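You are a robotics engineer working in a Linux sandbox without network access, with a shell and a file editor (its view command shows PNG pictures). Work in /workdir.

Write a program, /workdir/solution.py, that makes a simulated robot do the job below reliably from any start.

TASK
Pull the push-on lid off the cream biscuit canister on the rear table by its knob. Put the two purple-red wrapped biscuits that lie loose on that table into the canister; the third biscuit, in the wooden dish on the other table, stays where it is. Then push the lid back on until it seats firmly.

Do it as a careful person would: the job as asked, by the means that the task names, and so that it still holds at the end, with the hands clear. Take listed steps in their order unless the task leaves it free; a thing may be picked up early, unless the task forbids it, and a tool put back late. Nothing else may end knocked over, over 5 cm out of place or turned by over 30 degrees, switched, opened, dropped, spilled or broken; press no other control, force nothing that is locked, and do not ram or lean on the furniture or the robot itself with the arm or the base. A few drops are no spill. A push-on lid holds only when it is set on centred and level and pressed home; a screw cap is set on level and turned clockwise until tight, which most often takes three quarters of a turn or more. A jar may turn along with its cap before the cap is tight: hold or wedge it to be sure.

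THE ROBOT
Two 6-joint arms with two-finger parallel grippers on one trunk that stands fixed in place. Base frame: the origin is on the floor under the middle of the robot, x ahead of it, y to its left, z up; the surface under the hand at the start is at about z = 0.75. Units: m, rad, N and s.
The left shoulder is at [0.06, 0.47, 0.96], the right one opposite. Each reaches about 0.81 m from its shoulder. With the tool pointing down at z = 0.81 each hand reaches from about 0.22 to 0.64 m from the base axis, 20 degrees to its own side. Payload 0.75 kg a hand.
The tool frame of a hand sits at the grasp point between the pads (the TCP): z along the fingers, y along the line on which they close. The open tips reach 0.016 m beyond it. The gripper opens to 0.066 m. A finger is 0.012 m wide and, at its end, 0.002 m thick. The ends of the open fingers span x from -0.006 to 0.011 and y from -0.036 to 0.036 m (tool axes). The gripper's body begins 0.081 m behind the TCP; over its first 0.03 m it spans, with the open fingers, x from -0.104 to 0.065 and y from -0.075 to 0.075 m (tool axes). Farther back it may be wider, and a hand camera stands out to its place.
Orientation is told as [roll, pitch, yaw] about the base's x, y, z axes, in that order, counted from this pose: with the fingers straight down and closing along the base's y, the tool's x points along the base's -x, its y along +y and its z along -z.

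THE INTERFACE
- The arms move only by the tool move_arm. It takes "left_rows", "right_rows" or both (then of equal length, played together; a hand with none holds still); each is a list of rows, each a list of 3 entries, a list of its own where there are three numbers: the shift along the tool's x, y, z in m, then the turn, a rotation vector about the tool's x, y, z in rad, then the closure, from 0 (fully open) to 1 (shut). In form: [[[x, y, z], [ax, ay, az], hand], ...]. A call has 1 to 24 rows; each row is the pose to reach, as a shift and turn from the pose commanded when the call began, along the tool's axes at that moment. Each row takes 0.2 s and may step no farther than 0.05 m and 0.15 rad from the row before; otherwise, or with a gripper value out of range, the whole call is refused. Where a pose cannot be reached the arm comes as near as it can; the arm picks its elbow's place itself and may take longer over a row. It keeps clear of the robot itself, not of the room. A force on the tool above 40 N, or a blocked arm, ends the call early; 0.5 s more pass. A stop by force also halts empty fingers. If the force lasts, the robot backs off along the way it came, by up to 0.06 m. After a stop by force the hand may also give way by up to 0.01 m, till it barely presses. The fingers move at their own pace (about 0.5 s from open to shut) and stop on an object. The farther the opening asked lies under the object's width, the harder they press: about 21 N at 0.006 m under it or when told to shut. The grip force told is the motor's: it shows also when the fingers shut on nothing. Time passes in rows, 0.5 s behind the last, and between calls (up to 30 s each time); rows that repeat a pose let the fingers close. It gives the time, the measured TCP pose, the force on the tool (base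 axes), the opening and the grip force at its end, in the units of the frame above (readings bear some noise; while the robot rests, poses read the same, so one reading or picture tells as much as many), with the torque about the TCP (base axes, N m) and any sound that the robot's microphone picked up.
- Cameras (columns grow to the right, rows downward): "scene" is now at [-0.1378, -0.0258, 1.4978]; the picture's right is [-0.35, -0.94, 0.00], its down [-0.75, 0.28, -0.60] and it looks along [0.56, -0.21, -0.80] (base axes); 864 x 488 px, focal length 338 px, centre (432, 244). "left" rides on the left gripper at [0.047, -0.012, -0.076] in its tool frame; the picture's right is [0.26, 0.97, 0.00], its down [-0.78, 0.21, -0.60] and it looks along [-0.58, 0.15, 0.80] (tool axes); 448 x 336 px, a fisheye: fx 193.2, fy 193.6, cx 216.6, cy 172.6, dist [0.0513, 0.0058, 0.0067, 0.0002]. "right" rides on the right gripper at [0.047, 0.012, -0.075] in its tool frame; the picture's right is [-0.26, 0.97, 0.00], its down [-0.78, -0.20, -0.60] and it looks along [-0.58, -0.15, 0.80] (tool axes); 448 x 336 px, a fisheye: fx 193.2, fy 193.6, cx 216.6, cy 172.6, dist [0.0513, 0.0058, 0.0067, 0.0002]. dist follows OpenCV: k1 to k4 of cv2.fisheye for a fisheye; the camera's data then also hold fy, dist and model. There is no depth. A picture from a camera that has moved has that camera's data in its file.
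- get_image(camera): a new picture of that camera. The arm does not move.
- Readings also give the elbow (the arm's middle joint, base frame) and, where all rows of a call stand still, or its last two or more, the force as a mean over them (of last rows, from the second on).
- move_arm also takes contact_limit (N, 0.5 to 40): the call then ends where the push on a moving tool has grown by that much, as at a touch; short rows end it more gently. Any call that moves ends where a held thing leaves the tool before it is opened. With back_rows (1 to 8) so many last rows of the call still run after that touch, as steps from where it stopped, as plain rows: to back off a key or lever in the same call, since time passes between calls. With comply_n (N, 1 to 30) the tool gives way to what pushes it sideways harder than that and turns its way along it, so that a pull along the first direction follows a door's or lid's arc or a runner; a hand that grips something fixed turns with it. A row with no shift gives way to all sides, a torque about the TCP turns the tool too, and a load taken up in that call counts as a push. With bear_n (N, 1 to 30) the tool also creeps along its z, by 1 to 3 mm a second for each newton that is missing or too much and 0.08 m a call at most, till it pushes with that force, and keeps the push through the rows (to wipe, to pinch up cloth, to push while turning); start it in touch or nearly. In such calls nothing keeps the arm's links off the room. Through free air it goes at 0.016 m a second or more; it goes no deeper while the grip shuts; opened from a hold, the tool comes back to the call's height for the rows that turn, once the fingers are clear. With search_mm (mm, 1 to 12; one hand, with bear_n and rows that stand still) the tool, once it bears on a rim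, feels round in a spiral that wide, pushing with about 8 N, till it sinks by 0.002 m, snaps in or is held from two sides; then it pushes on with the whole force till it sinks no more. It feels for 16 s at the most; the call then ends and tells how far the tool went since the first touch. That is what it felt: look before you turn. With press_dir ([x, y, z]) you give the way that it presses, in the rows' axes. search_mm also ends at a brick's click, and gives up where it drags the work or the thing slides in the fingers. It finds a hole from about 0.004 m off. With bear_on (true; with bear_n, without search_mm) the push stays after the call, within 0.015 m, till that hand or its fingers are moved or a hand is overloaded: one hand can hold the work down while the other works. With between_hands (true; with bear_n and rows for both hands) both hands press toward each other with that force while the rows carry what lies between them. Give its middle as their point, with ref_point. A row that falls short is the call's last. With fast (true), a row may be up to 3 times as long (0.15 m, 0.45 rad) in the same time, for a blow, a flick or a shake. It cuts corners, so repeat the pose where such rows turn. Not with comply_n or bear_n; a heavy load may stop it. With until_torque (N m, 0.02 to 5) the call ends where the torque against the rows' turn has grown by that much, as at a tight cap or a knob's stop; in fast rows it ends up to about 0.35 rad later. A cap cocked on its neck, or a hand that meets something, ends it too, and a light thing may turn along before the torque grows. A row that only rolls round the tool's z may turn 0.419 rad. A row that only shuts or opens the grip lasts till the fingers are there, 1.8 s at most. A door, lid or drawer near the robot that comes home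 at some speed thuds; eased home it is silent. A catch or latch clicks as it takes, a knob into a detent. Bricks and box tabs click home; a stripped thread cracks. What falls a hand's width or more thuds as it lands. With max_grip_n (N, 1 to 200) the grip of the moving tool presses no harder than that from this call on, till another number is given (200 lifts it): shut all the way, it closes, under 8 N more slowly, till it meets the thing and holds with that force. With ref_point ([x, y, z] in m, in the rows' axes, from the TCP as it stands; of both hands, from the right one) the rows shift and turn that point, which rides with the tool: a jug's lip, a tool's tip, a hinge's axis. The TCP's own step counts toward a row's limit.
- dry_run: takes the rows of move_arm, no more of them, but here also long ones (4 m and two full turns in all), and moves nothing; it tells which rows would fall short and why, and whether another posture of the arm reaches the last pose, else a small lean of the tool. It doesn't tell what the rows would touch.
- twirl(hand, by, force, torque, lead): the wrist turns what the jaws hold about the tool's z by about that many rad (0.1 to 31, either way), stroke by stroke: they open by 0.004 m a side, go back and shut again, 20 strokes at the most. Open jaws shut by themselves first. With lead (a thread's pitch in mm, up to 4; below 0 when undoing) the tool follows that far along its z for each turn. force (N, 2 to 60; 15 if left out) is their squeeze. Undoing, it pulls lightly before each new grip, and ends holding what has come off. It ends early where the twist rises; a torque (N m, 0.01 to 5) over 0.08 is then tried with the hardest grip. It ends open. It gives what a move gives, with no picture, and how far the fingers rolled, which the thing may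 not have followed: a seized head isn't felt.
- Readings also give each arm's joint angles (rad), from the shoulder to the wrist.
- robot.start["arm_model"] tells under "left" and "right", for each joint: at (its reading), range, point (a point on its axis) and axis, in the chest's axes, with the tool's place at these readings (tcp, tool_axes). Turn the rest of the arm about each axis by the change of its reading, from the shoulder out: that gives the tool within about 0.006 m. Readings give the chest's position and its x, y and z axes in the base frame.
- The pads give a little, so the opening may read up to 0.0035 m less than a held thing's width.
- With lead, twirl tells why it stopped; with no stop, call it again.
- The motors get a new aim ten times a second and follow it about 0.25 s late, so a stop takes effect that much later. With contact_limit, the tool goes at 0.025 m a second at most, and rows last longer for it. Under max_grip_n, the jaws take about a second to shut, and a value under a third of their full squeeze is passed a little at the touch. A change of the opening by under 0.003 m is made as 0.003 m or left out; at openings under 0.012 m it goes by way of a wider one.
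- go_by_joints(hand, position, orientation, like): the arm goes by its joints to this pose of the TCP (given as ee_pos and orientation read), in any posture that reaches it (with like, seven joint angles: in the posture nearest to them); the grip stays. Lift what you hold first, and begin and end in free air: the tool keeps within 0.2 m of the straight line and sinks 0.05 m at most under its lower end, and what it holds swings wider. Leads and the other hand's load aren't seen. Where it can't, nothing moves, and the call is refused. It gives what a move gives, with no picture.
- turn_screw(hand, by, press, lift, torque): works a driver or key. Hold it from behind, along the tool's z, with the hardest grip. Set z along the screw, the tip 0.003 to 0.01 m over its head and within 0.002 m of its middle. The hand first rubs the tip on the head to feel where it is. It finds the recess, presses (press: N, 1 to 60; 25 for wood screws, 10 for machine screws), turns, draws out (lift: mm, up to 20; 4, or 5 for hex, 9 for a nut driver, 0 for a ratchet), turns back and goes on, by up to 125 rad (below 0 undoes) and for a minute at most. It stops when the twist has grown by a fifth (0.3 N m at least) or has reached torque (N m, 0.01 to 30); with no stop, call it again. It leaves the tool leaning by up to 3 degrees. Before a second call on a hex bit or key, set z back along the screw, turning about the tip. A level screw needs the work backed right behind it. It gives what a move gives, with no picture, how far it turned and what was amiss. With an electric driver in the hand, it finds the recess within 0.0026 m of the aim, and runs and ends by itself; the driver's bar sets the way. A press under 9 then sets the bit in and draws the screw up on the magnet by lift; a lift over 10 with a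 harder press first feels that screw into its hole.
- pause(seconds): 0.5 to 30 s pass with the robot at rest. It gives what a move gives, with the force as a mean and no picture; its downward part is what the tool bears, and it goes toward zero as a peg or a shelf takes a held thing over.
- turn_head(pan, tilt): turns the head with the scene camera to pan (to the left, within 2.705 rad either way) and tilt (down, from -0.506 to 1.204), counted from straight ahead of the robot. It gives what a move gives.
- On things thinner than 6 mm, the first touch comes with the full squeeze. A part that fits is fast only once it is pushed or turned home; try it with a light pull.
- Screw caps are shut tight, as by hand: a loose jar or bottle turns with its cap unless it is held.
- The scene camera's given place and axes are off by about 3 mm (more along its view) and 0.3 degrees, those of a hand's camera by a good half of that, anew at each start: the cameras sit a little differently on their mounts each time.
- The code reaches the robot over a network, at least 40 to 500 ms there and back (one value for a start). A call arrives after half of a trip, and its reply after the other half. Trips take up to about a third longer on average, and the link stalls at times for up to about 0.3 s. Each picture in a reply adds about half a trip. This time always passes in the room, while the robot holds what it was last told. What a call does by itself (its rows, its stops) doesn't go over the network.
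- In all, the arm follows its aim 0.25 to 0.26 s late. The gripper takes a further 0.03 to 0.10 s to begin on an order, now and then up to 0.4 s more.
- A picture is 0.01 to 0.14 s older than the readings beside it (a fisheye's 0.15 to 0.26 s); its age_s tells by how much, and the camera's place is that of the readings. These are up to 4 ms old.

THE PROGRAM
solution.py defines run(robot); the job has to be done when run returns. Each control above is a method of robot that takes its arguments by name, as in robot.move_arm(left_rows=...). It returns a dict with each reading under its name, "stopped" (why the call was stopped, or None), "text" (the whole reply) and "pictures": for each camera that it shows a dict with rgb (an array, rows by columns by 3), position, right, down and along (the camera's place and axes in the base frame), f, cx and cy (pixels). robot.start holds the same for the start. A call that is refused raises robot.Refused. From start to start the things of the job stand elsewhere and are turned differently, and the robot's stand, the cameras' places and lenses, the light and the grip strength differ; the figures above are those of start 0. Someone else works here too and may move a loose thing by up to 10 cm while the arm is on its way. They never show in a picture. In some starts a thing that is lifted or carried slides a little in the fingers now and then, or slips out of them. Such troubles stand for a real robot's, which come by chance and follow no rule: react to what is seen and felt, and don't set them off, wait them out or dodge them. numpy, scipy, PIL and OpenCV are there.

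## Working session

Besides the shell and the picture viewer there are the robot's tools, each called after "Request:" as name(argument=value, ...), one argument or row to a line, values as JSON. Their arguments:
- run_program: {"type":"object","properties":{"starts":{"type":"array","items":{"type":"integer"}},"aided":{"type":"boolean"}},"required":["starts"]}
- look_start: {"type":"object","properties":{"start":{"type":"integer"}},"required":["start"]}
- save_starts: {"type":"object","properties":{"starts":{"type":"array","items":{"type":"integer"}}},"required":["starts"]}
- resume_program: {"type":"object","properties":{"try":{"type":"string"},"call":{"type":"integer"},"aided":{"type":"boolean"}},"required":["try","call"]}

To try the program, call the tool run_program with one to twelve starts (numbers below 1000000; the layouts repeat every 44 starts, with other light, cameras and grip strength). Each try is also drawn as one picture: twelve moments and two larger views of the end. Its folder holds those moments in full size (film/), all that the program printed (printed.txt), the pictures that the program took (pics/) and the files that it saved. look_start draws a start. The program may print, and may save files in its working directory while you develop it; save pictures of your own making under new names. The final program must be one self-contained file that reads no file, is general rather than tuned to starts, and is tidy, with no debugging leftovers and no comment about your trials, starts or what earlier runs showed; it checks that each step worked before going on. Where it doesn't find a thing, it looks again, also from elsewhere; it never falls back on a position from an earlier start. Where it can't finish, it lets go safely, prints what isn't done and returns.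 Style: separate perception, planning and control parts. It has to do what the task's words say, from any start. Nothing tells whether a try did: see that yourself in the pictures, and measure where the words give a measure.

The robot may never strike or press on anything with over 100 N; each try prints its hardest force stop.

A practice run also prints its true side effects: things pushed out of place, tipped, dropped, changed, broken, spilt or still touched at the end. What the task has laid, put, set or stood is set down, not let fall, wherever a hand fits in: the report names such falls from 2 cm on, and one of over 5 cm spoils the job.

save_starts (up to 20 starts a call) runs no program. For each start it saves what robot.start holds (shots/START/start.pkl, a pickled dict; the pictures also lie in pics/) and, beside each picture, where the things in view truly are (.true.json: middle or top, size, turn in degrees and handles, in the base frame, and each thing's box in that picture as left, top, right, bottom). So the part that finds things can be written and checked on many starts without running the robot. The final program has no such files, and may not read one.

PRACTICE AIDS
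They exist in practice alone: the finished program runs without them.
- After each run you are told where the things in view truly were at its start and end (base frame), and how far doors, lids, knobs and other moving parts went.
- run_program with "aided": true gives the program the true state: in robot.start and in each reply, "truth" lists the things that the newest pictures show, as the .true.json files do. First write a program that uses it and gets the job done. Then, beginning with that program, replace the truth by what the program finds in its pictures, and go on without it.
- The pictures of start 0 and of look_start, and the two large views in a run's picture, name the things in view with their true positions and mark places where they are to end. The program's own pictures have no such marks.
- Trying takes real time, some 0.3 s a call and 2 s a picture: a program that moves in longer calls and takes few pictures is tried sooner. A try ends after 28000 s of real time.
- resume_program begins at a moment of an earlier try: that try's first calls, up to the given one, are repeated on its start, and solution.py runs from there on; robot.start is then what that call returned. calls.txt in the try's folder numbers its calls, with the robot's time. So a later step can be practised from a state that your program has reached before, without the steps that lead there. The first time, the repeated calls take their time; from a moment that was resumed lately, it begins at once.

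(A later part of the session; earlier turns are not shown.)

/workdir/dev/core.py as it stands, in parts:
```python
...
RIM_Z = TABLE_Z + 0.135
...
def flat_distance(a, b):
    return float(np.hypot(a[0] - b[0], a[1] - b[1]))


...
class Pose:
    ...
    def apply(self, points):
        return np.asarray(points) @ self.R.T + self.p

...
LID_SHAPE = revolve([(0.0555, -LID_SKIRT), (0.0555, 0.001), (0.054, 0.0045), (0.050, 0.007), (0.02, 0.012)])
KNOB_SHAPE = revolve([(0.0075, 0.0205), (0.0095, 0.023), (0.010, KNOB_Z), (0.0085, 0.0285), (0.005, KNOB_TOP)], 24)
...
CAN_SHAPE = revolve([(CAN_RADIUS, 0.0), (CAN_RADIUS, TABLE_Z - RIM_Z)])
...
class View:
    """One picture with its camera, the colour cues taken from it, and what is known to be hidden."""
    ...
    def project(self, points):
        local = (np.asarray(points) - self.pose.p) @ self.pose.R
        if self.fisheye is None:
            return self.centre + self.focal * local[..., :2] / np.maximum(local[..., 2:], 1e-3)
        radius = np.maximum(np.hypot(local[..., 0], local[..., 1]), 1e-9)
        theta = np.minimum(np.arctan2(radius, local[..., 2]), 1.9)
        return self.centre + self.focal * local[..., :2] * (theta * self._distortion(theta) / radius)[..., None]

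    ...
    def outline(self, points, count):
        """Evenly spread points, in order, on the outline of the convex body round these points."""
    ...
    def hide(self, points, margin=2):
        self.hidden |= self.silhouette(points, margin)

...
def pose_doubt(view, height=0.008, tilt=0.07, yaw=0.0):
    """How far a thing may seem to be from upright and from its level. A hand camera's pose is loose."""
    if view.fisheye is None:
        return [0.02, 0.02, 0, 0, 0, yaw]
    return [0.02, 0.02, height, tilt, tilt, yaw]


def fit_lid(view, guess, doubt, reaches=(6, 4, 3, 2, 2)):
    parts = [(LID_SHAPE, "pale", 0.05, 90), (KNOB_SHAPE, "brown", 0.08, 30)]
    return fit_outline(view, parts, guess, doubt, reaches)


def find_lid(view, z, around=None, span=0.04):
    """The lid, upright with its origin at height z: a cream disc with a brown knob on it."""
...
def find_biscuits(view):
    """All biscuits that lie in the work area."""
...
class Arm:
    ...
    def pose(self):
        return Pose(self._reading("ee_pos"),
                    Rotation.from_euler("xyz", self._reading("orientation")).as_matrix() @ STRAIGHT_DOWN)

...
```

Request:
run_program(
  starts=[4,5,6,7,8,9,10,11,12,13,14,15],
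)

```text
start 4: the program ran to its end; ended at 11 s after 7 calls; force stops 0; side effects: none; picture: runs/013_start4/film.png
truly, at the start (base frame, m): biscuit canister middle [0.553, 0.009, 0.817], turned -119.0 degrees; wrapped biscuit middle [0.438, -0.112, 0.758], turned 153.0 degrees; wrapped biscuit middle [0.485, 0.126, 0.758], turned -173.0 degrees; lid middle [0.553, 0.009, 0.893], turned -119.0 degrees; coffee cup middle [0.648, -0.191, 0.783], turned -55.0 degrees
truly, at the end (base frame, m): biscuit canister middle [0.553, 0.009, 0.817], turned -119.0 degrees; wrapped biscuit middle [0.438, -0.112, 0.758], turned 153.0 degrees; wrapped biscuit middle [0.485, 0.126, 0.758], turned -173.0 degrees; plastic wrapping film middle [0.508, 0.48, 0.754], its own corners [[0.67, 0.426, 0.758], [0.592, 0.629, 0.754], [0.354, 0.524, 0.762], [0.425, 0.371, 0.782]], 90% lying open

start 5: the program ran to its end; ended at 11 s after 7 calls; force stops 0; side effects: none; picture: runs/013_start5/film.png
truly, at the start (base frame, m): biscuit canister middle [0.531, 0.191, 0.817], turned 132.0 degrees; wrapped biscuit middle [0.392, -0.045, 0.758], turned 65.0 degrees; wrapped biscuit middle [0.454, 0.365, 0.758], turned -30.0 degrees; lid middle [0.531, 0.191, 0.893], turned 132.0 degrees; glasses case lid middle [0.583, -0.155, 0.779], turned to -0.0 degrees (shut 0.0, open 95.0); silk tulip middle [0.745, -0.413, 0.762], turned -88.0 degrees
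truly, at the end (base frame, m): biscuit canister middle [0.531, 0.191, 0.817], turned 132.0 degrees; wrapped biscuit middle [0.392, -0.045, 0.758], turned 65.0 degrees; wrapped biscuit middle [0.454, 0.365, 0.758], turned -30.0 degrees; plastic wrapping film middle [0.458, 0.53, 0.754], its own corners [[0.62, 0.476, 0.758], [0.542, 0.679, 0.754], [0.304, 0.574, 0.762], [0.375, 0.421, 0.782]], 90% lying open; lid middle [0.531, 0.191, 0.893], turned 132.0 degrees
truly, parts that move: glasses case lid turns from 0 (shut) to 95 (open) degrees: -0 at the start, -0 to -0 on the way, -0 at the end

start 6: the program ran to its end; ended at 12 s after 7 calls; force stops 0; side effects: none; picture: runs/013_start6/film.png
truly, at the start (base frame, m): biscuit canister middle [0.428, 0.155, 0.817], turned -175.0 degrees; wrapped biscuit middle [0.369, -0.053, 0.758], turned 54.0 degrees; wrapped biscuit middle [0.608, 0.282, 0.758], turned -31.0 degrees; lid middle [0.428, 0.155, 0.893], turned -175.0 degrees
truly, at the end (base frame, m): biscuit canister middle [0.428, 0.155, 0.817], turned -175.0 degrees; wrapped biscuit middle [0.369, -0.053, 0.758], turned 54.0 degrees; wrapped biscuit middle [0.608, 0.282, 0.758], turned -31.0 degrees; lid middle [0.428, 0.155, 0.893], turned -175.0 degrees; plastic wrapping film middle [0.508, 0.48, 0.754], its own corners [[0.67, 0.426, 0.758], [0.592, 0.629, 0.754], [0.354, 0.524, 0.762], [0.425, 0.371, 0.782]], 90% lying open

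start 7: the program ran to its end; ended at 11 s after 7 calls; force stops 0; side effects: none; picture: runs/013_start7/film.png
truly, at the start (base frame, m): biscuit canister middle [0.431, 0.036, 0.817], turned -60.0 degrees; wrapped biscuit middle [0.353, -0.133, 0.758], turned 118.0 degrees; wrapped biscuit middle [0.353, 0.173, 0.758], turned 156.0 degrees; lid middle [0.431, 0.036, 0.893], turned -60.0 degrees
truly, at the end (base frame, m): biscuit canister middle [0.431, 0.036, 0.817], turned -60.0 degrees; wrapped biscuit middle [0.353, -0.133, 0.758], turned 118.0 degrees; wrapped biscuit middle [0.353, 0.173, 0.758], turned 156.0 degrees; plastic wrapping film middle [0.508, 0.48, 0.754], its own corners [[0.669, 0.426, 0.758], [0.592, 0.63, 0.754], [0.354, 0.524, 0.762], [0.425, 0.371, 0.782]], 90% lying open

start 8: the program ran to its end; ended at 12 s after 7 calls; force stops 0; side effects: none; picture: runs/013_start8/film.png
truly, at the start (base frame, m): biscuit canister middle [0.379, 0.121, 0.817], turned -121.0 degrees; wrapped biscuit middle [0.344, -0.116, 0.758], turned -81.0 degrees; wrapped biscuit middle [0.387, 0.291, 0.758], turned 135.0 degrees; lid middle [0.379, 0.121, 0.893], turned -121.0 degrees; coffee cup middle [0.454, -0.083, 0.783], turned -55.0 degrees; saucer middle [0.447, -0.073, 0.76], turned 90.0 degrees; glasses case lid middle [0.439, -0.228, 0.779], turned to -0.0 degrees (shut 0.0, open 95.0); glasses case middle [0.439, -0.228, 0.759], turned 114.0 degrees
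truly, at the end (base frame, m): biscuit canister middle [0.379, 0.121, 0.817], turned -121.0 degrees; wrapped biscuit middle [0.344, -0.116, 0.758], turned -81.0 degrees; wrapped biscuit middle [0.387, 0.291, 0.758], turned 135.0 degrees; plastic wrapping film middle [0.458, 0.53, 0.754], its own corners [[0.619, 0.476, 0.758], [0.542, 0.68, 0.754], [0.304, 0.574, 0.762], [0.375, 0.421, 0.782]], 90% lying open; lid middle [0.379, 0.121, 0.893], turned -121.0 degrees; glasses case lid middle [0.439, -0.228, 0.779], turned to -0.0 degrees (shut 0.0, open 95.0)
truly, parts that move: glasses case lid turns from 0 (shut) to 95 (open) degrees: -0 at the start, -0 to -0 on the way, -0 at the end

start 9: the program ran to its end; ended at 13 s after 7 calls; force stops 0; side effects: none; picture: runs/013_start9/film.png
truly, at the start (base frame, m): biscuit canister middle [0.541, -0.133, 0.817], turned -164.0 degrees; wrapped biscuit middle [0.407, -0.156, 0.758], turned 98.0 degrees; wrapped biscuit middle [0.521, 0.066, 0.758], turned 53.0 degrees; lid middle [0.541, -0.133, 0.893], turned -164.0 degrees; coffee cup middle [0.598, -0.291, 0.783], turned -55.0 degrees; saucer middle [0.591, -0.281, 0.76], turned 90.0 degrees
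truly, at the end (base frame, m): biscuit canister middle [0.541, -0.133, 0.817], turned -164.0 degrees; wrapped biscuit middle [0.407, -0.156, 0.758], turned 98.0 degrees; wrapped biscuit middle [0.521, 0.066, 0.758], turned 53.0 degrees; plastic wrapping film middle [0.458, 0.48, 0.754], its own corners [[0.62, 0.426, 0.758], [0.542, 0.629, 0.754], [0.304, 0.524, 0.762], [0.375, 0.371, 0.782]], 90% lying open; glasses case lid middle [0.583, -0.436, 0.779], turned to -0.0 degrees (shut 0.0, open 95.0); glasses case middle [0.583, -0.436, 0.759], turned 114.0 degrees
truly, parts that move: glasses case lid turns from 0 (shut) to 95 (open) degrees: -0 at the start, -0 to -0 on the way, -0 at the end

start 10: the program ran to its end; ended at 9 s after 7 calls; force stops 0; side effects: none; picture: runs/013_start10/film.png
truly, at the start (base frame, m): biscuit canister middle [0.457, 0.255, 0.817], turned -69.0 degrees; wrapped biscuit middle [0.374, 0.027, 0.758], turned -73.0 degrees; wrapped biscuit middle [0.4, 0.379, 0.758], turned 30.0 degrees; lid middle [0.457, 0.255, 0.893], turned -69.0 degrees; glasses case lid middle [0.583, -0.169, 0.779], turned to -0.0 degrees (shut 0.0, open 95.0); silk tulip middle [0.745, -0.413, 0.762], turned -88.0 degrees
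truly, at the end (base frame, m): biscuit canister middle [0.457, 0.255, 0.817], turned -69.0 degrees; wrapped biscuit middle [0.374, 0.027, 0.758], turned -73.0 degrees; wrapped biscuit middle [0.4, 0.379, 0.758], turned 30.0 degrees; lid middle [0.457, 0.255, 0.893], turned -69.0 degrees; plastic wrapping film middle [0.458, 0.53, 0.754], its own corners [[0.62, 0.476, 0.758], [0.542, 0.68, 0.753], [0.302, 0.575, 0.76], [0.376, 0.416, 0.781]], 91% lying open
truly, parts that move: glasses case lid turns from 0 (shut) to 95 (open) degrees: -0 at the start, -0 to -0 on the way, -0 at the end

start 11: the program ran to its end; ended at 13 s after 7 calls; force stops 0; side effects: none; picture: runs/013_start11/film.png
truly, at the start (base frame, m): biscuit canister middle [0.474, 0.036, 0.817], turned -109.0 degrees; wrapped biscuit middle [0.425, -0.201, 0.758], turned -66.0 degrees; wrapped biscuit middle [0.495, 0.201, 0.758], turned 107.0 degrees; lid middle [0.474, 0.036, 0.893], turned -109.0 degrees; coffee cup middle [0.613, -0.133, 0.783], turned -55.0 degrees
truly, at the end (base frame, m): biscuit canister middle [0.474, 0.036, 0.817], turned -109.0 degrees; wrapped biscuit middle [0.425, -0.201, 0.758], turned -66.0 degrees; wrapped biscuit middle [0.495, 0.201, 0.758], turned 107.0 degrees; plastic wrapping film middle [0.508, 0.48, 0.754], its own corners [[0.67, 0.426, 0.758], [0.592, 0.629, 0.754], [0.354, 0.524, 0.762], [0.425, 0.371, 0.782]], 90% lying open

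start 12: the program ran to its end; ended at 10 s after 7 calls; force stops 0; side effects: none; picture: runs/013_start12/film.png
truly, at the start (base frame, m): biscuit canister middle [0.621, -0.115, 0.817], turned -179.0 degrees; wrapped biscuit middle [0.454, -0.284, 0.758], turned -11.0 degrees; wrapped biscuit middle [0.593, 0.098, 0.758], turned 139.0 degrees; lid middle [0.621, -0.115, 0.893], turned -179.0 degrees
truly, at the end (base frame, m): biscuit canister middle [0.621, -0.115, 0.817], turned -179.0 degrees; wrapped biscuit middle [0.454, -0.284, 0.758], turned -11.0 degrees; wrapped biscuit middle [0.593, 0.098, 0.758], turned 139.0 degrees; plastic wrapping film middle [0.558, 0.48, 0.754], its own corners [[0.72, 0.426, 0.758], [0.642, 0.629, 0.754], [0.404, 0.524, 0.762], [0.475, 0.371, 0.782]], 90% lying open

start 13: the program ran to its end; ended at 12 s after 7 calls; force stops 0; side effects: none; picture: runs/013_start13/film.png
truly, at the start (base frame, m): biscuit canister middle [0.413, 0.005, 0.817], turned -120.0 degrees; wrapped biscuit middle [0.291, -0.175, 0.758], turned 100.0 degrees; wrapped biscuit middle [0.375, 0.164, 0.758], turned 98.0 degrees; lid middle [0.413, 0.005, 0.893], turned -120.0 degrees; coffee cup middle [0.491, -0.183, 0.783], turned -55.0 degrees; saucer middle [0.484, -0.173, 0.76], turned 90.0 degrees; glasses case lid middle [0.475, -0.328, 0.779], turned to -0.0 degrees (shut 0.0, open 95.0); glasses case middle [0.475, -0.328, 0.759], turned 114.0 degrees
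truly, at the end (base frame, m): biscuit canister middle [0.413, 0.005, 0.817], turned -120.0 degrees; wrapped biscuit middle [0.291, -0.175, 0.758], turned 100.0 degrees; wrapped biscuit middle [0.375, 0.164, 0.758], turned 98.0 degrees; glasses case lid middle [0.475, -0.328, 0.779], turned to -0.0 degrees (shut 0.0, open 95.0); plastic wrapping film middle [0.508, 0.43, 0.754], its own corners [[0.67, 0.376, 0.758], [0.592, 0.579, 0.754], [0.354, 0.474, 0.762], [0.425, 0.321, 0.782]], 90% lying open; glasses case middle [0.475, -0.328, 0.759], turned 114.0 degrees
truly, parts that move: glasses case lid turns from 0 (shut) to 95 (open) degrees: -0 at the start, -0 to -0 on the way, -0 at the end

start 14: the program ran to its end; ended at 9 s after 7 calls; force stops 0; side effects: none; picture: runs/013_start14/film.png
truly, at the start (base frame, m): biscuit canister middle [0.551, -0.176, 0.817], turned 172.0 degrees; wrapped biscuit middle [0.465, -0.298, 0.758], turned 92.0 degrees; wrapped biscuit middle [0.435, -0.017, 0.758], turned 179.0 degrees; lid middle [0.551, -0.176, 0.893], turned 172.0 degrees; plastic wrapping film middle [0.558, 0.43, 0.754], its own corners [[0.72, 0.376, 0.758], [0.642, 0.579, 0.754], [0.404, 0.474, 0.762], [0.475, 0.321, 0.782]], 90% lying open
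truly, at the end (base frame, m): biscuit canister middle [0.551, -0.176, 0.817], turned 172.0 degrees; wrapped biscuit middle [0.465, -0.298, 0.758], turned 92.0 degrees; wrapped biscuit middle [0.435, -0.017, 0.758], turned 179.0 degrees; lid middle [0.551, -0.176, 0.893], turned 172.0 degrees; plastic wrapping film middle [0.558, 0.43, 0.754], its own corners [[0.72, 0.376, 0.758], [0.642, 0.579, 0.754], [0.404, 0.474, 0.762], [0.475, 0.321, 0.782]], 90% lying open

start 15: the program ran to its end; ended at 11 s after 7 calls; force stops 0; side effects: none; picture: runs/013_start15/film.png
truly, at the start (base frame, m): biscuit canister middle [0.47, 0.006, 0.817], turned 57.0 degrees; wrapped biscuit middle [0.41, -0.15, 0.758], turned 96.0 degrees; wrapped biscuit middle [0.35, 0.147, 0.758], turned -163.0 degrees; lid middle [0.47, 0.006, 0.893], turned 57.0 degrees
truly, at the end (base frame, m): biscuit canister middle [0.47, 0.006, 0.817], turned 57.0 degrees; wrapped biscuit middle [0.41, -0.15, 0.758], turned 96.0 degrees; wrapped biscuit middle [0.35, 0.147, 0.758], turned -163.0 degrees; plastic wrapping film middle [0.508, 0.48, 0.754], its own corners [[0.67, 0.426, 0.758], [0.592, 0.629, 0.754], [0.354, 0.524, 0.762], [0.425, 0.371, 0.782]], 90% lying open
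```

Request:
run_program(
  starts=[16,17,18,19,20,21,22,23,24,25,26,27],
)

```text
start 16: the program ran to its end; ended at 11 s after 7 calls; force stops 0; side effects: none; picture: runs/014_start16/film.png
truly, at the start (base frame, m): biscuit canister middle [0.528, 0.164, 0.817], turned 11.0 degrees; wrapped biscuit middle [0.467, 0.063, 0.758], turned -177.0 degrees; wrapped biscuit middle [0.345, 0.255, 0.758], turned -42.0 degrees; lid middle [0.528, 0.164, 0.893], turned 11.0 degrees; plastic wrapping film middle [0.508, 0.48, 0.754], its own corners [[0.67, 0.426, 0.758], [0.592, 0.629, 0.754], [0.354, 0.524, 0.762], [0.425, 0.371, 0.782]], 90% lying open
truly, at the end (base frame, m): biscuit canister middle [0.528, 0.164, 0.817], turned 11.0 degrees; wrapped biscuit middle [0.467, 0.063, 0.758], turned -177.0 degrees; wrapped biscuit middle [0.345, 0.255, 0.758], turned -42.0 degrees; plastic wrapping film middle [0.508, 0.48, 0.754], its own corners [[0.67, 0.426, 0.758], [0.592, 0.629, 0.754], [0.354, 0.524, 0.762], [0.425, 0.371, 0.782]], 90% lying open; lid middle [0.528, 0.164, 0.893], turned 11.0 degrees

start 17: the program ran to its end; ended at 12 s after 7 calls; force stops 0; side effects: none; picture: runs/014_start17/film.png
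truly, at the start (base frame, m): biscuit canister middle [0.573, 0.008, 0.817], turned 18.0 degrees; wrapped biscuit middle [0.422, -0.157, 0.758], turned -164.0 degrees; wrapped biscuit middle [0.64, 0.189, 0.758], turned -122.0 degrees; lid middle [0.573, 0.008, 0.893], turned 18.0 degrees
truly, at the end (base frame, m): biscuit canister middle [0.573, 0.008, 0.817], turned 18.0 degrees; wrapped biscuit middle [0.422, -0.157, 0.758], turned -164.0 degrees; wrapped biscuit middle [0.64, 0.189, 0.758], turned -122.0 degrees; plastic wrapping film middle [0.558, 0.48, 0.754], its own corners [[0.719, 0.426, 0.758], [0.642, 0.63, 0.754], [0.404, 0.524, 0.762], [0.475, 0.371, 0.782]], 90% lying open

start 18: the program ran to its end; ended at 12 s after 7 calls; force stops 0; side effects: none; picture: runs/014_start18/film.png
truly, at the start (base frame, m): biscuit canister middle [0.507, -0.122, 0.817], turned -93.0 degrees; wrapped biscuit middle [0.36, -0.186, 0.758], turned 12.0 degrees; wrapped biscuit middle [0.575, -0.008, 0.758], turned 173.0 degrees; lid middle [0.507, -0.122, 0.893], turned -93.0 degrees; glasses case lid middle [0.633, -0.434, 0.779], turned to -0.0 degrees (shut 0.0, open 95.0); coffee cup middle [0.648, -0.289, 0.783], turned -55.0 degrees; glasses case middle [0.633, -0.434, 0.759], turned 114.0 degrees; saucer middle [0.641, -0.279, 0.76], turned 90.0 degrees
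truly, at the end (base frame, m): biscuit canister middle [0.507, -0.122, 0.817], turned -93.0 degrees; wrapped biscuit middle [0.36, -0.186, 0.758], turned 12.0 degrees; wrapped biscuit middle [0.575, -0.008, 0.758], turned 173.0 degrees; plastic wrapping film middle [0.508, 0.48, 0.754], its own corners [[0.67, 0.426, 0.758], [0.592, 0.629, 0.754], [0.354, 0.524, 0.762], [0.425, 0.371, 0.782]], 90% lying open
truly, parts that move: glasses case lid turns from 0 (shut) to 95 (open) degrees: -0 at the start, -0 to -0 on the way, -0 at the end

start 19: the program ran to its end; ended at 11 s after 7 calls; force stops 0; side effects: none; picture: runs/014_start19/film.png
truly, at the start (base frame, m): biscuit canister middle [0.551, -0.011, 0.817], turned 142.0 degrees; wrapped biscuit middle [0.48, -0.186, 0.758], turned 120.0 degrees; wrapped biscuit middle [0.475, 0.13, 0.758], turned 8.0 degrees; lid middle [0.551, -0.011, 0.893], turned 142.0 degrees; coffee cup middle [0.609, -0.183, 0.783], turned -55.0 degrees; saucer middle [0.602, -0.173, 0.76], turned 90.0 degrees; glasses case lid middle [0.593, -0.328, 0.779], turned to -0.0 degrees (shut 0.0, open 95.0); glasses case middle [0.593, -0.328, 0.759], turned 114.0 degrees
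truly, at the end (base frame, m): biscuit canister middle [0.551, -0.011, 0.817], turned 142.0 degrees; wrapped biscuit middle [0.48, -0.186, 0.758], turned 120.0 degrees; wrapped biscuit middle [0.475, 0.13, 0.758], turned 8.0 degrees; plastic wrapping film middle [0.508, 0.43, 0.754], its own corners [[0.67, 0.376, 0.758], [0.592, 0.579, 0.754], [0.354, 0.474, 0.762], [0.425, 0.321, 0.782]], 90% lying open
truly, parts that move: glasses case lid turns from 0 (shut) to 95 (open) degrees: -0 at the start, -0 to -0 on the way, -0 at the end

start 20: the program ran to its end; ended at 10 s after 7 calls; force stops 0; side effects: none; picture: runs/014_start20/film.png
truly, at the start (base frame, m): biscuit canister middle [0.485, -0.094, 0.817], turned -116.0 degrees; wrapped biscuit middle [0.414, -0.232, 0.758], turned 150.0 degrees; wrapped biscuit middle [0.474, 0.05, 0.758], turned 10.0 degrees; lid middle [0.485, -0.094, 0.893], turned -116.0 degrees
truly, at the end (base frame, m): biscuit canister middle [0.485, -0.094, 0.817], turned -116.0 degrees; wrapped biscuit middle [0.414, -0.232, 0.758], turned 150.0 degrees; wrapped biscuit middle [0.474, 0.05, 0.758], turned 10.0 degrees; plastic wrapping film middle [0.558, 0.48, 0.754], its own corners [[0.72, 0.426, 0.758], [0.642, 0.629, 0.754], [0.404, 0.524, 0.762], [0.475, 0.371, 0.782]], 90% lying open

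start 21: the program ran to its end; ended at 11 s after 7 calls; force stops 0; side effects: none; picture: runs/014_start21/film.png
truly, at the start (base frame, m): biscuit canister middle [0.52, -0.052, 0.817], turned -37.0 degrees; wrapped biscuit middle [0.393, -0.176, 0.758], turned 174.0 degrees; wrapped biscuit middle [0.503, 0.15, 0.758], turned 172.0 degrees; lid middle [0.52, -0.052, 0.893], turned -37.0 degrees
truly, at the end (base frame, m): biscuit canister middle [0.52, -0.052, 0.817], turned -37.0 degrees; wrapped biscuit middle [0.393, -0.176, 0.758], turned 174.0 degrees; wrapped biscuit middle [0.503, 0.15, 0.758], turned 172.0 degrees; plastic wrapping film middle [0.558, 0.43, 0.754], its own corners [[0.72, 0.376, 0.758], [0.642, 0.579, 0.754], [0.404, 0.474, 0.762], [0.475, 0.321, 0.782]], 90% lying open

start 22: the program ran to its end; ended at 10 s after 7 calls; force stops 0; side effects: none; picture: runs/014_start22/film.png
truly, at the start (base frame, m): biscuit canister middle [0.333, -0.033, 0.817], turned 81.0 degrees; wrapped biscuit middle [0.299, -0.299, 0.758], turned 49.0 degrees; wrapped biscuit middle [0.491, 0.002, 0.758], turned 27.0 degrees; lid middle [0.333, -0.033, 0.893], turned 81.0 degrees
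truly, at the end (base frame, m): biscuit canister middle [0.333, -0.033, 0.817], turned 81.0 degrees; wrapped biscuit middle [0.299, -0.299, 0.758], turned 49.0 degrees; wrapped biscuit middle [0.491, 0.002, 0.758], turned 27.0 degrees; plastic wrapping film middle [0.458, 0.43, 0.754], its own corners [[0.62, 0.376, 0.758], [0.542, 0.579, 0.754], [0.304, 0.474, 0.762], [0.375, 0.321, 0.782]], 90% lying open; glasses case lid middle [0.583, -0.395, 0.779], turned to -0.0 degrees (shut 0.0, open 95.0)
truly, parts that move: glasses case lid turns from 0 (shut) to 95 (open) degrees: -0 at the start, -0 to -0 on the way, -0 at the end

start 23: the program ran to its end; ended at 10 s after 7 calls; force stops 0; side effects: none; picture: runs/014_start23/film.png
truly, at the start (base frame, m): biscuit canister middle [0.496, 0.072, 0.817], turned 102.0 degrees; wrapped biscuit middle [0.389, -0.13, 0.758], turned -102.0 degrees; wrapped biscuit middle [0.546, 0.22, 0.758], turned -174.0 degrees; lid middle [0.496, 0.072, 0.893], turned 102.0 degrees; plastic wrapping film middle [0.458, 0.48, 0.754], its own corners [[0.619, 0.426, 0.758], [0.542, 0.63, 0.754], [0.304, 0.524, 0.762], [0.375, 0.371, 0.782]], 90% lying open
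truly, at the end (base frame, m): biscuit canister middle [0.496, 0.072, 0.817], turned 102.0 degrees; wrapped biscuit middle [0.389, -0.13, 0.758], turned -102.0 degrees; wrapped biscuit middle [0.546, 0.22, 0.758], turned -174.0 degrees; plastic wrapping film middle [0.458, 0.48, 0.754], its own corners [[0.619, 0.426, 0.758], [0.542, 0.63, 0.754], [0.304, 0.524, 0.762], [0.375, 0.371, 0.782]], 90% lying open

start 24: the program ran to its end; ended at 12 s after 7 calls; force stops 0; side effects: none; picture: runs/014_start24/film.png
truly, at the start (base frame, m): biscuit canister middle [0.478, -0.007, 0.817], turned 178.0 degrees; wrapped biscuit middle [0.322, -0.084, 0.758], turned 77.0 degrees; wrapped biscuit middle [0.426, 0.147, 0.758], turned 130.0 degrees; lid middle [0.478, -0.007, 0.893], turned 178.0 degrees
truly, at the end (base frame, m): biscuit canister middle [0.478, -0.007, 0.817], turned 178.0 degrees; wrapped biscuit middle [0.322, -0.084, 0.758], turned 77.0 degrees; wrapped biscuit middle [0.426, 0.147, 0.758], turned 130.0 degrees; plastic wrapping film middle [0.558, 0.53, 0.754], its own corners [[0.719, 0.476, 0.758], [0.642, 0.68, 0.754], [0.404, 0.574, 0.762], [0.475, 0.421, 0.782]], 90% lying open

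start 25: the program ran to its end; ended at 11 s after 7 calls; force stops 0; side effects: none; picture: runs/014_start25/film.png
truly, at the start (base frame, m): biscuit canister middle [0.499, -0.046, 0.817], turned -82.0 degrees; wrapped biscuit middle [0.291, -0.203, 0.758], turned 120.0 degrees; wrapped biscuit middle [0.321, 0.086, 0.758], turned -53.0 degrees; lid middle [0.499, -0.046, 0.893], turned -82.0 degrees; coffee cup middle [0.598, -0.241, 0.783], turned -55.0 degrees; glasses case lid middle [0.583, -0.385, 0.779], turned to -0.0 degrees (shut 0.0, open 95.0); saucer middle [0.591, -0.231, 0.76], turned 90.0 degrees; glasses case middle [0.583, -0.385, 0.759], turned 114.0 degrees
truly, at the end (base frame, m): biscuit canister middle [0.499, -0.046, 0.817], turned -82.0 degrees; wrapped biscuit middle [0.291, -0.203, 0.758], turned 120.0 degrees; wrapped biscuit middle [0.321, 0.086, 0.758], turned -53.0 degrees; plastic wrapping film middle [0.458, 0.43, 0.754], its own corners [[0.62, 0.376, 0.758], [0.542, 0.579, 0.754], [0.304, 0.474, 0.762], [0.375, 0.321, 0.782]], 90% lying open; glasses case lid middle [0.583, -0.385, 0.779], turned to -0.0 degrees (shut 0.0, open 95.0)
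truly, parts that move: glasses case lid turns from 0 (shut) to 95 (open) degrees: -0 at the start, -0 to -0 on the way, -0 at the end

start 26: the program ran to its end; ended at 11 s after 7 calls; force stops 0; side effects: none; picture: runs/014_start26/film.png
truly, at the start (base frame, m): biscuit canister middle [0.55, -0.023, 0.817], turned -157.0 degrees; wrapped biscuit middle [0.409, -0.15, 0.758], turned 95.0 degrees; wrapped biscuit middle [0.534, 0.119, 0.758], turned 74.0 degrees; lid middle [0.55, -0.023, 0.893], turned -157.0 degrees
truly, at the end (base frame, m): biscuit canister middle [0.55, -0.023, 0.817], turned -157.0 degrees; wrapped biscuit middle [0.409, -0.15, 0.758], turned 95.0 degrees; wrapped biscuit middle [0.534, 0.119, 0.758], turned 74.0 degrees; plastic wrapping film middle [0.458, 0.53, 0.754], its own corners [[0.62, 0.476, 0.758], [0.542, 0.679, 0.754], [0.304, 0.574, 0.762], [0.375, 0.421, 0.782]], 90% lying open; glasses case lid middle [0.583, -0.359, 0.779], turned to -0.0 degrees (shut 0.0, open 95.0)
truly, parts that move: glasses case lid turns from 0 (shut) to 95 (open) degrees: -0 at the start, -0 to -0 on the way, -0 at the end

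start 27: the program ran to its end; ended at 10 s after 7 calls; force stops 0; side effects: none; picture: runs/014_start27/film.png
truly, at the start (base frame, m): biscuit canister middle [0.374, -0.014, 0.817], turned -2.0 degrees; wrapped biscuit middle [0.329, -0.214, 0.758], turned -155.0 degrees; wrapped biscuit middle [0.384, 0.105, 0.758], turned 105.0 degrees; lid middle [0.374, -0.014, 0.893], turned -2.0 degrees
truly, at the end (base frame, m): biscuit canister middle [0.374, -0.014, 0.817], turned -2.0 degrees; wrapped biscuit middle [0.329, -0.214, 0.758], turned -155.0 degrees; wrapped biscuit middle [0.384, 0.105, 0.758], turned 105.0 degrees; plastic wrapping film middle [0.508, 0.48, 0.754], its own corners [[0.67, 0.426, 0.758], [0.592, 0.629, 0.754], [0.354, 0.524, 0.762], [0.425, 0.371, 0.782]], 90% lying open
```

Request:
run_program(
  starts=[28,29,30,31],
)

```text
start 28: the program ran to its end; ended at 11 s after 7 calls; force stops 0; side effects: none; picture: runs/015_start28/film.png
truly, at the start (base frame, m): biscuit canister middle [0.472, 0.099, 0.817], turned -76.0 degrees; wrapped biscuit middle [0.447, -0.166, 0.758], turned -174.0 degrees; wrapped biscuit middle [0.517, 0.211, 0.758], turned 177.0 degrees; lid middle [0.472, 0.099, 0.893], turned -76.0 degrees
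truly, at the end (base frame, m): biscuit canister middle [0.472, 0.099, 0.817], turned -76.0 degrees; wrapped biscuit middle [0.447, -0.166, 0.758], turned -174.0 degrees; wrapped biscuit middle [0.517, 0.211, 0.758], turned 177.0 degrees; plastic wrapping film middle [0.558, 0.48, 0.754], its own corners [[0.72, 0.426, 0.758], [0.642, 0.629, 0.754], [0.404, 0.524, 0.762], [0.475, 0.371, 0.782]], 90% lying open

start 29: the program ran to its end; ended at 10 s after 7 calls; force stops 0; side effects: none; picture: runs/015_start29/film.png
truly, at the start (base frame, m): biscuit canister middle [0.564, 0.091, 0.817], turned -172.0 degrees; wrapped biscuit middle [0.493, -0.089, 0.758], turned -21.0 degrees; wrapped biscuit middle [0.605, 0.243, 0.758], turned 104.0 degrees; lid middle [0.564, 0.091, 0.893], turned -172.0 degrees
truly, at the end (base frame, m): biscuit canister middle [0.564, 0.091, 0.817], turned -172.0 degrees; wrapped biscuit middle [0.493, -0.089, 0.758], turned -21.0 degrees; wrapped biscuit middle [0.605, 0.243, 0.758], turned 104.0 degrees; plastic wrapping film middle [0.558, 0.43, 0.754], its own corners [[0.72, 0.376, 0.758], [0.642, 0.58, 0.754], [0.404, 0.474, 0.762], [0.475, 0.321, 0.782]], 90% lying open

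start 30: the program ran to its end; ended at 10 s after 7 calls; force stops 0; side effects: none; picture: runs/015_start30/film.png
truly, at the start (base frame, m): biscuit canister middle [0.509, 0.073, 0.817], turned -179.0 degrees; wrapped biscuit middle [0.478, -0.174, 0.758], turned 28.0 degrees; wrapped biscuit middle [0.345, 0.218, 0.758], turned -19.0 degrees; lid middle [0.509, 0.073, 0.893], turned -179.0 degrees
truly, at the end (base frame, m): biscuit canister middle [0.509, 0.073, 0.817], turned -179.0 degrees; wrapped biscuit middle [0.478, -0.174, 0.758], turned 28.0 degrees; wrapped biscuit middle [0.345, 0.218, 0.758], turned -19.0 degrees; plastic wrapping film middle [0.508, 0.53, 0.754], its own corners [[0.669, 0.476, 0.758], [0.592, 0.68, 0.754], [0.354, 0.574, 0.762], [0.425, 0.421, 0.782]], 90% lying open

start 31: the program ran to its end; ended at 14 s after 7 calls; force stops 0; side effects: none; picture: runs/015_start31/film.png
truly, at the start (base frame, m): biscuit canister middle [0.483, 0.051, 0.817], turned 19.0 degrees; wrapped biscuit middle [0.388, -0.171, 0.758], turned 142.0 degrees; wrapped biscuit middle [0.488, 0.188, 0.758], turned 86.0 degrees; lid middle [0.483, 0.051, 0.893], turned 19.0 degrees
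truly, at the end (base frame, m): biscuit canister middle [0.483, 0.051, 0.817], turned 19.0 degrees; wrapped biscuit middle [0.388, -0.171, 0.758], turned 142.0 degrees; wrapped biscuit middle [0.488, 0.188, 0.758], turned 86.0 degrees; plastic wrapping film middle [0.508, 0.43, 0.754], its own corners [[0.67, 0.376, 0.758], [0.592, 0.579, 0.754], [0.354, 0.474, 0.762], [0.425, 0.321, 0.782]], 90% lying open
```

```bash
cd /workdir/dev
cat > mk_survey.py <<'E'
import pickle,glob,json,re,cv2,numpy as np
D={}
for f in glob.glob('../runs/01[2-5]_start*/log.pkl'):
    s=int(re.search(r'start(\d+)',f).group(1)); log=pickle.load(open(f,'rb'))
    th={}
    for c in ['scene','left','right']:
        for t in json.load(open(f'../shots/{s}/pics/000_{c}.true.json'))['things']: th[(t['name'],tuple(t['centre']))]=t
    D[s]=(log[-1][2]['pictures']['scene'],list(th.values()))
pickle.dump(D,open('survey.pkl','wb'))
ims=[]
for s in sorted(D):
    p=D[s][0]; k=p['f']/338
    im=cv2.getRectSubPix(p['rgb'][:,:,::-1].copy(),(int(440*k),int(220*k)),(432,244))
    im=cv2.resize(im,(440,220),interpolation=cv2.INTER_AREA); cv2.putText(im,str(s),(5,20),0,.7,(0,255,0),2); ims.append(im)
cv2.imwrite('../pics/sheet.png',np.vstack([np.hstack(ims[i:i+4]) for i in range(0,32,4)]))
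E
python mk_survey.py
python - <<'E'
import pickle,glob,numpy as np
np.set_printoptions(precision=1,suppress=True,linewidth=150)
for f in sorted(glob.glob('../runs/01[2-3]_start*/lags.pkl'))[:8]:
    for side,st,tg,cmd,me,way,cl in pickle.load(open(f,'rb')):
        print(f[8:20],side[0],'err',(tg-me)*1000,'way',way)
E
```

```text
012_start0/l l err [ -5.7   0.9  -5.6   0.6   9.1 -10.3] way [ 1.  -1.   1.   0.3 -1.   1. ]
012_start0/l r err [10.1 -1.3  6.6 -3.7 -4.8 10.6] way [-1.  -1.   1.  -0.4 -1.  -1. ]
012_start1/l l err [-6.2 -2.2  3.4  5.  -1.8 -4. ] way [ 1. -1.  1. -1. -1.  1.]
012_start1/l r err [ 4.1  2.3  9.4  4.  -3.3  4.1] way [-1.  -1.   1.  -0.8 -1.  -1. ]
012_start2/l l err [ 2.8  4.2  1.2  2.1 -4.  -0.1] way [ 1. -1.  1. -1. -1.  1.]
012_start2/l r err [ 0.7 -0.7  0.9  1.3  1.2  2.7] way [-1.  -1.   1.  -0.9 -1.  -1. ]
012_start3/l l err [ 0.8  2.9  1.2  4.3 -1.7 -4.9] way [ 1. -1.  1. -1. -1.  1.]
012_start3/l r err [-2.4  4.5 -4.1 -2.6  4.   2.4] way [-1. -1.  1.  1. -1. -1.]
013_start10/ l err [ 1.5 -3.7  1.9 -4.9  4.2 -0.6] way [ 1.  1.  1.  1. -1.  1.]
013_start10/ r err [ 0.5 -1.2  1.  -3.3 -0.5  5.3] way [ 0.6 -1.  -1.   1.   1.  -1. ]
013_start11/ l err [ 8.8 -2.8 -7.5 -9.1  7.6  8.3] way [ 1. -1.  1.  1. -1.  1.]
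013_start11/ r err [13.   6.5 -2.6  2.9 -3.5 12.7] way [-1. -1.  1. -1. -1. -1.]
013_start12/ l err [-7.5 -0.6  3.1  0.1 -0.1 -8.3] way [ 1. -1.  1.  1. -1.  1.]
013_start12/ r err [1.1 0.2 0.4 5.8 0.8 5.1] way [-1.  -1.   1.  -0.6 -1.  -1. ]
013_start13/ l err [ 4.  -4.5  5.4 -6.   3.5  3.7] way [ 1. -1.  1.  1. -1.  1.]
013_start13/ r err [-0.4 -4.   4.4  5.1  1.  -0.2] way [-1. -1.  1. -1. -1. -1.]
```

View /workdir/pics/sheet.png

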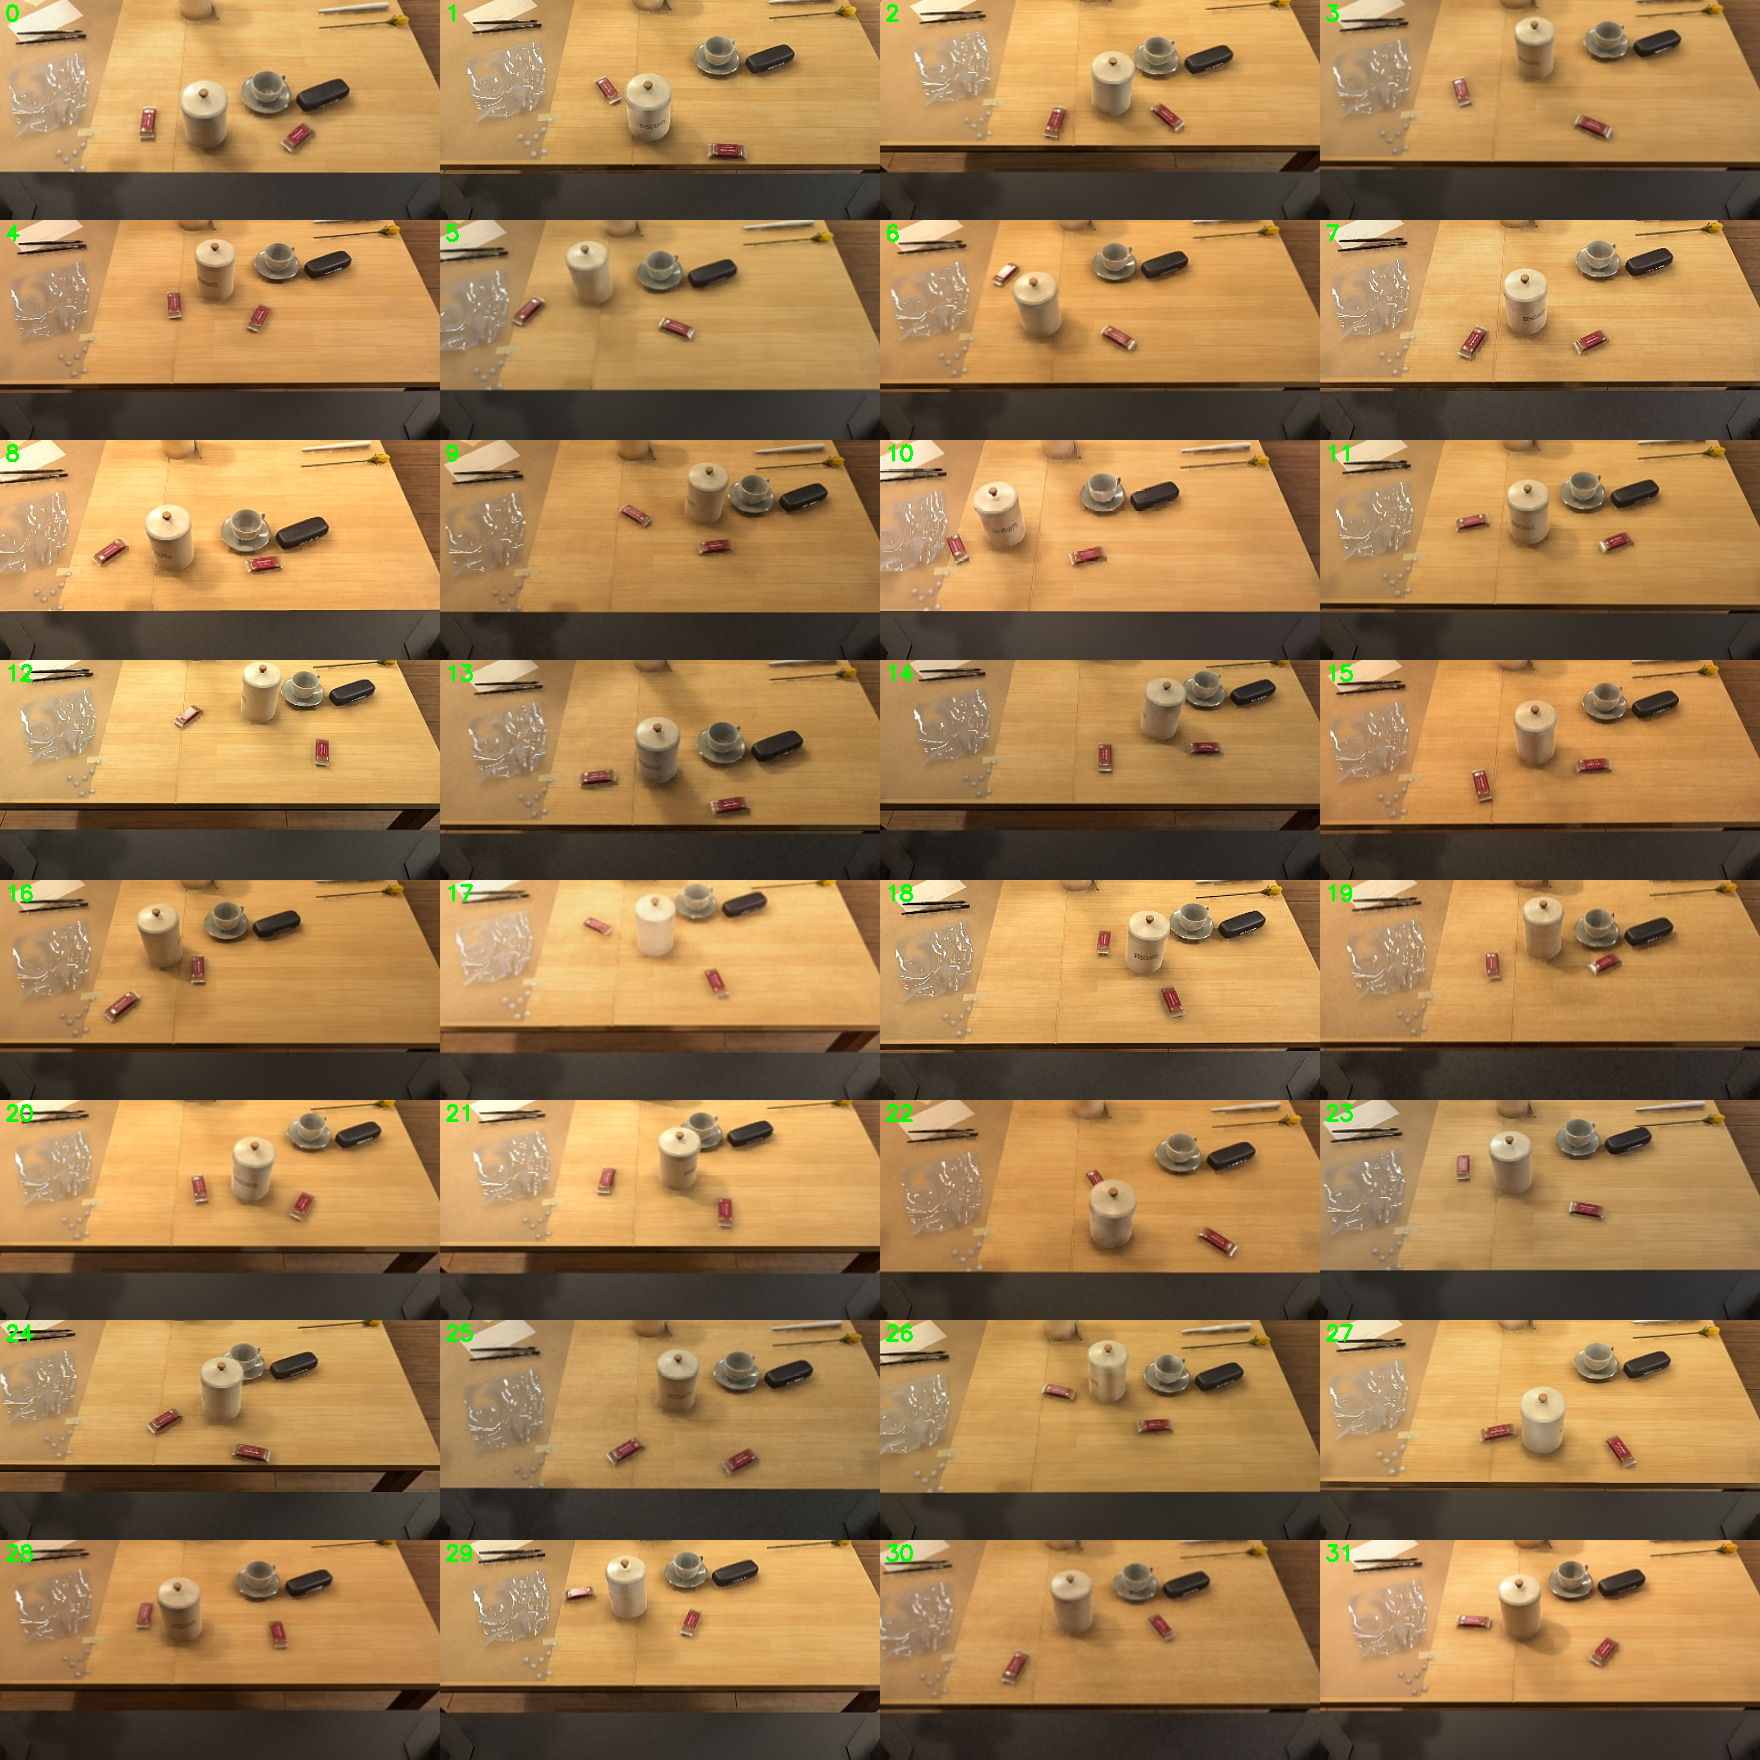

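```bash
cd /workdir/dev
cat > t_scene.py <<'E'
import pickle,json,time,sys
from core import *
np.set_printoptions(precision=0,suppress=True)
D=pickle.load(open('survey.pkl','rb'))
for s in sorted(D):
    pic,th=D[s]
    t0=time.time(); v=View(pic); L=find_lid(v,RIM_Z)
    lid=[t for t in th if t['name']=='lid'][0]
    o=f'{s} '+('nolid' if L is None else f"{(L.pose.p-lid['centre'])[:2]*1000} {L.support:.2f}")
    if L: v.hide(np.vstack([L.pose.apply(CAN_SHAPE),L.pose.apply(LID_SHAPE),L.pose.apply(KNOB_SHAPE)]),1)
    for b in find_biscuits(v):
        t=min([t for t in th if 'wrapped' in t['name']],key=lambda t:flat_distance(t['centre'],b.pose.p))
        o+=f" | {(b.pose.p-t['centre'])[:2]*1000} {(np.degrees(b.pose.yaw)-t['yaw']+90)%180-90:.0f} {b.support:.2f} {b.seen:.1f}"
    print(o,'%.1fs'%(time.time()-t0))
E
python t_scene.py
cat > v_lid.py <<'E'
import pickle,sys
from core import *
D=pickle.load(open('survey.pkl','rb'))
ims=[]
for s in map(int,sys.argv[1].split(',')):
    pic,th=D[s]; v=View(pic); lid=[t for t in th if t['name']=='lid'][0]
    L=fit_lid(v,Pose([*lid['centre'][:2],RIM_Z]),pose_doubt(v),(5,3,2,2))
    c=v.project(L.pose.p).round().astype(int); k=5; x0,y0=c[0]-36,c[1]-32
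    row=[]
    for im in (pic['rgb'][:,:,::-1],*[cv2.cvtColor(np.clip(v.cues[q]*g+o,0,255).astype(np.uint8),cv2.COLOR_GRAY2BGR) for q,g,o in (('pale',500,60),('tint',500,60))]):
        im=cv2.resize(im[y0:y0+86,x0:x0+72],None,fx=k,fy=k,interpolation=cv2.INTER_CUBIC)
        row.append(im)
    im=row[0].copy()
    for sh,n in((LID_SHAPE,60),(KNOB_SHAPE,16),(CAN_SHAPE,60)):
        for u in v.project(v.outline(L.pose.apply(sh),n)): cv2.circle(im,(int((u[0]-x0+.5)*k),int((u[1]-y0+.5)*k)),1,(255,0,0),-1)
    ims.append(np.vstack([im]+row[1:2]))
cv2.imwrite('../pics/sheet.png',np.hstack(ims))
E
python v_lid.py 0,9,17,24,12
```

```text
0 nolid | [-0. -3.] 0 0.79 1.0 | [-2. -4.] -1 0.76 1.0 0.4s
1 [-5.  0.] 0.70 | [-4.  0.] -0 0.75 1.0 | [-3.  2.] 1 0.80 1.0 0.3s
2 [-5.  3.] 0.70 | [-2.  4.] 1 0.61 1.0 | [-2.  2.] 1 0.76 1.0 0.3s
3 [8. 1.] 0.58 | [6. 0.] -0 0.76 1.0 | [6. 1.] 1 0.74 1.0 0.3s
4 [-3.  3.] 0.61 | [-0.  3.] 1 0.78 1.0 | [-1.  3.] 0 0.78 1.0 0.3s
5 nolid | [10.  3.] -0 0.81 1.0 | [11. -2.] 4 0.96 1.0 0.3s
6 [-3.  3.] 0.67 | [2. 5.] 1 0.95 1.0 0.3s
7 [ 4. -1.] 0.64 | [ 6. -2.] 1 0.84 1.0 | [4. 1.] -1 0.79 1.0 0.4s
8 nolid | [10.  1.] -4 0.94 1.0 | [7. 3.] -3 0.96 1.0 0.3s
9 nolid | [0. 5.] 1 0.62 1.0 | [2. 4.] 2 0.82 1.0 0.3s
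10 nolid | [4. 6.] -1 1.00 1.0 | [3. 9.] -2 0.78 1.0 0.3s
11 [-5. -5.] 0.63 | [-2. -4.] 0 0.78 1.0 | [-2. -5.] 3 0.95 1.0 0.3s
12 [ 5. -1.] 0.59 | [ 6. -1.] -0 0.75 1.0 | [-1.  5.] 2 0.55 1.0 0.3s
13 [-5.  1.] 0.54 | [-4.  1.] 1 0.68 1.0 | [-4.  2.] 2 0.79 1.0 0.3s
14 [7. 2.] 0.69 | [7. 2.] 1 0.47 1.0 | [9. 2.] 0 0.79 1.0 0.3s
15 [-1.  5.] 0.65 | [3. 1.] -0 0.50 1.0 | [-0.  3.] 0 0.75 1.0 0.3s
16 [ 4. -0.] 0.53 | [4. 1.] 2 0.86 1.0 | [ 5. -0.] 1 0.76 1.0 0.3s
17 [-1.  6.] 0.60 | [0. 4.] -0 0.79 1.0 | [-1.  6.] 1 0.78 1.0 0.3s
18 [-2. -2.] 0.66 | [ 2. -5.] -0 0.79 1.0 | [ 1. -3.] 0 0.78 1.0 0.3s
19 [8. 2.] 0.59 | [9. 0.] 4 0.79 1.0 | [6. 3.] -0 0.75 1.0 0.3s
20 [-4.  8.] 0.67 | [-3.  8.] 0 0.79 1.0 | [-3.  7.] 1 0.74 1.0 0.3s
21 [-3.  2.] 0.65 | [-2.  2.] -0 0.79 1.0 | [-0.  3.] 0 0.78 1.0 0.4s
22 nolid | [2. 3.] 1 0.71 1.0 | [26. 16.] 3 0.66 1.0 0.3s
23 nolid | [8. 3.] -6 0.94 1.0 | [13.  8.] -1 0.96 1.0 0.3s
24 [3. 1.] 0.60 | [3. 1.] 0 1.00 1.0 | [4. 2.] -3 0.91 1.0 0.3s
25 nolid | [10.  1.] 0 0.80 1.0 | [11.  4.] 3 0.79 1.0 0.3s
26 nolid | [1. 1.] -1 0.71 1.0 | [0. 1.] 1 0.84 1.0 0.3s
27 [-0.  8.] 0.61 | [1. 9.] -0 0.80 1.0 | [ 3. 10.] -1 1.00 1.0 0.3s
28 [10.  7.] 0.57 | [10.  4.] 0 0.78 1.0 | [12.  9.] 0 0.79 1.0 0.3s
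29 [0. 2.] 0.57 | [2. 1.] 1 0.79 1.0 | [-11.  -0.] 38 0.46 1.0 0.3s
30 [-2.  1.] 0.59 | [1. 1.] -4 0.71 1.0 | [-3.  2.] 1 0.78 1.0 0.3s
31 [9. 1.] 0.55 | [ 9. -1.] 0 0.79 1.0 | [10.  1.] -1 0.80 1.0 0.3s
```

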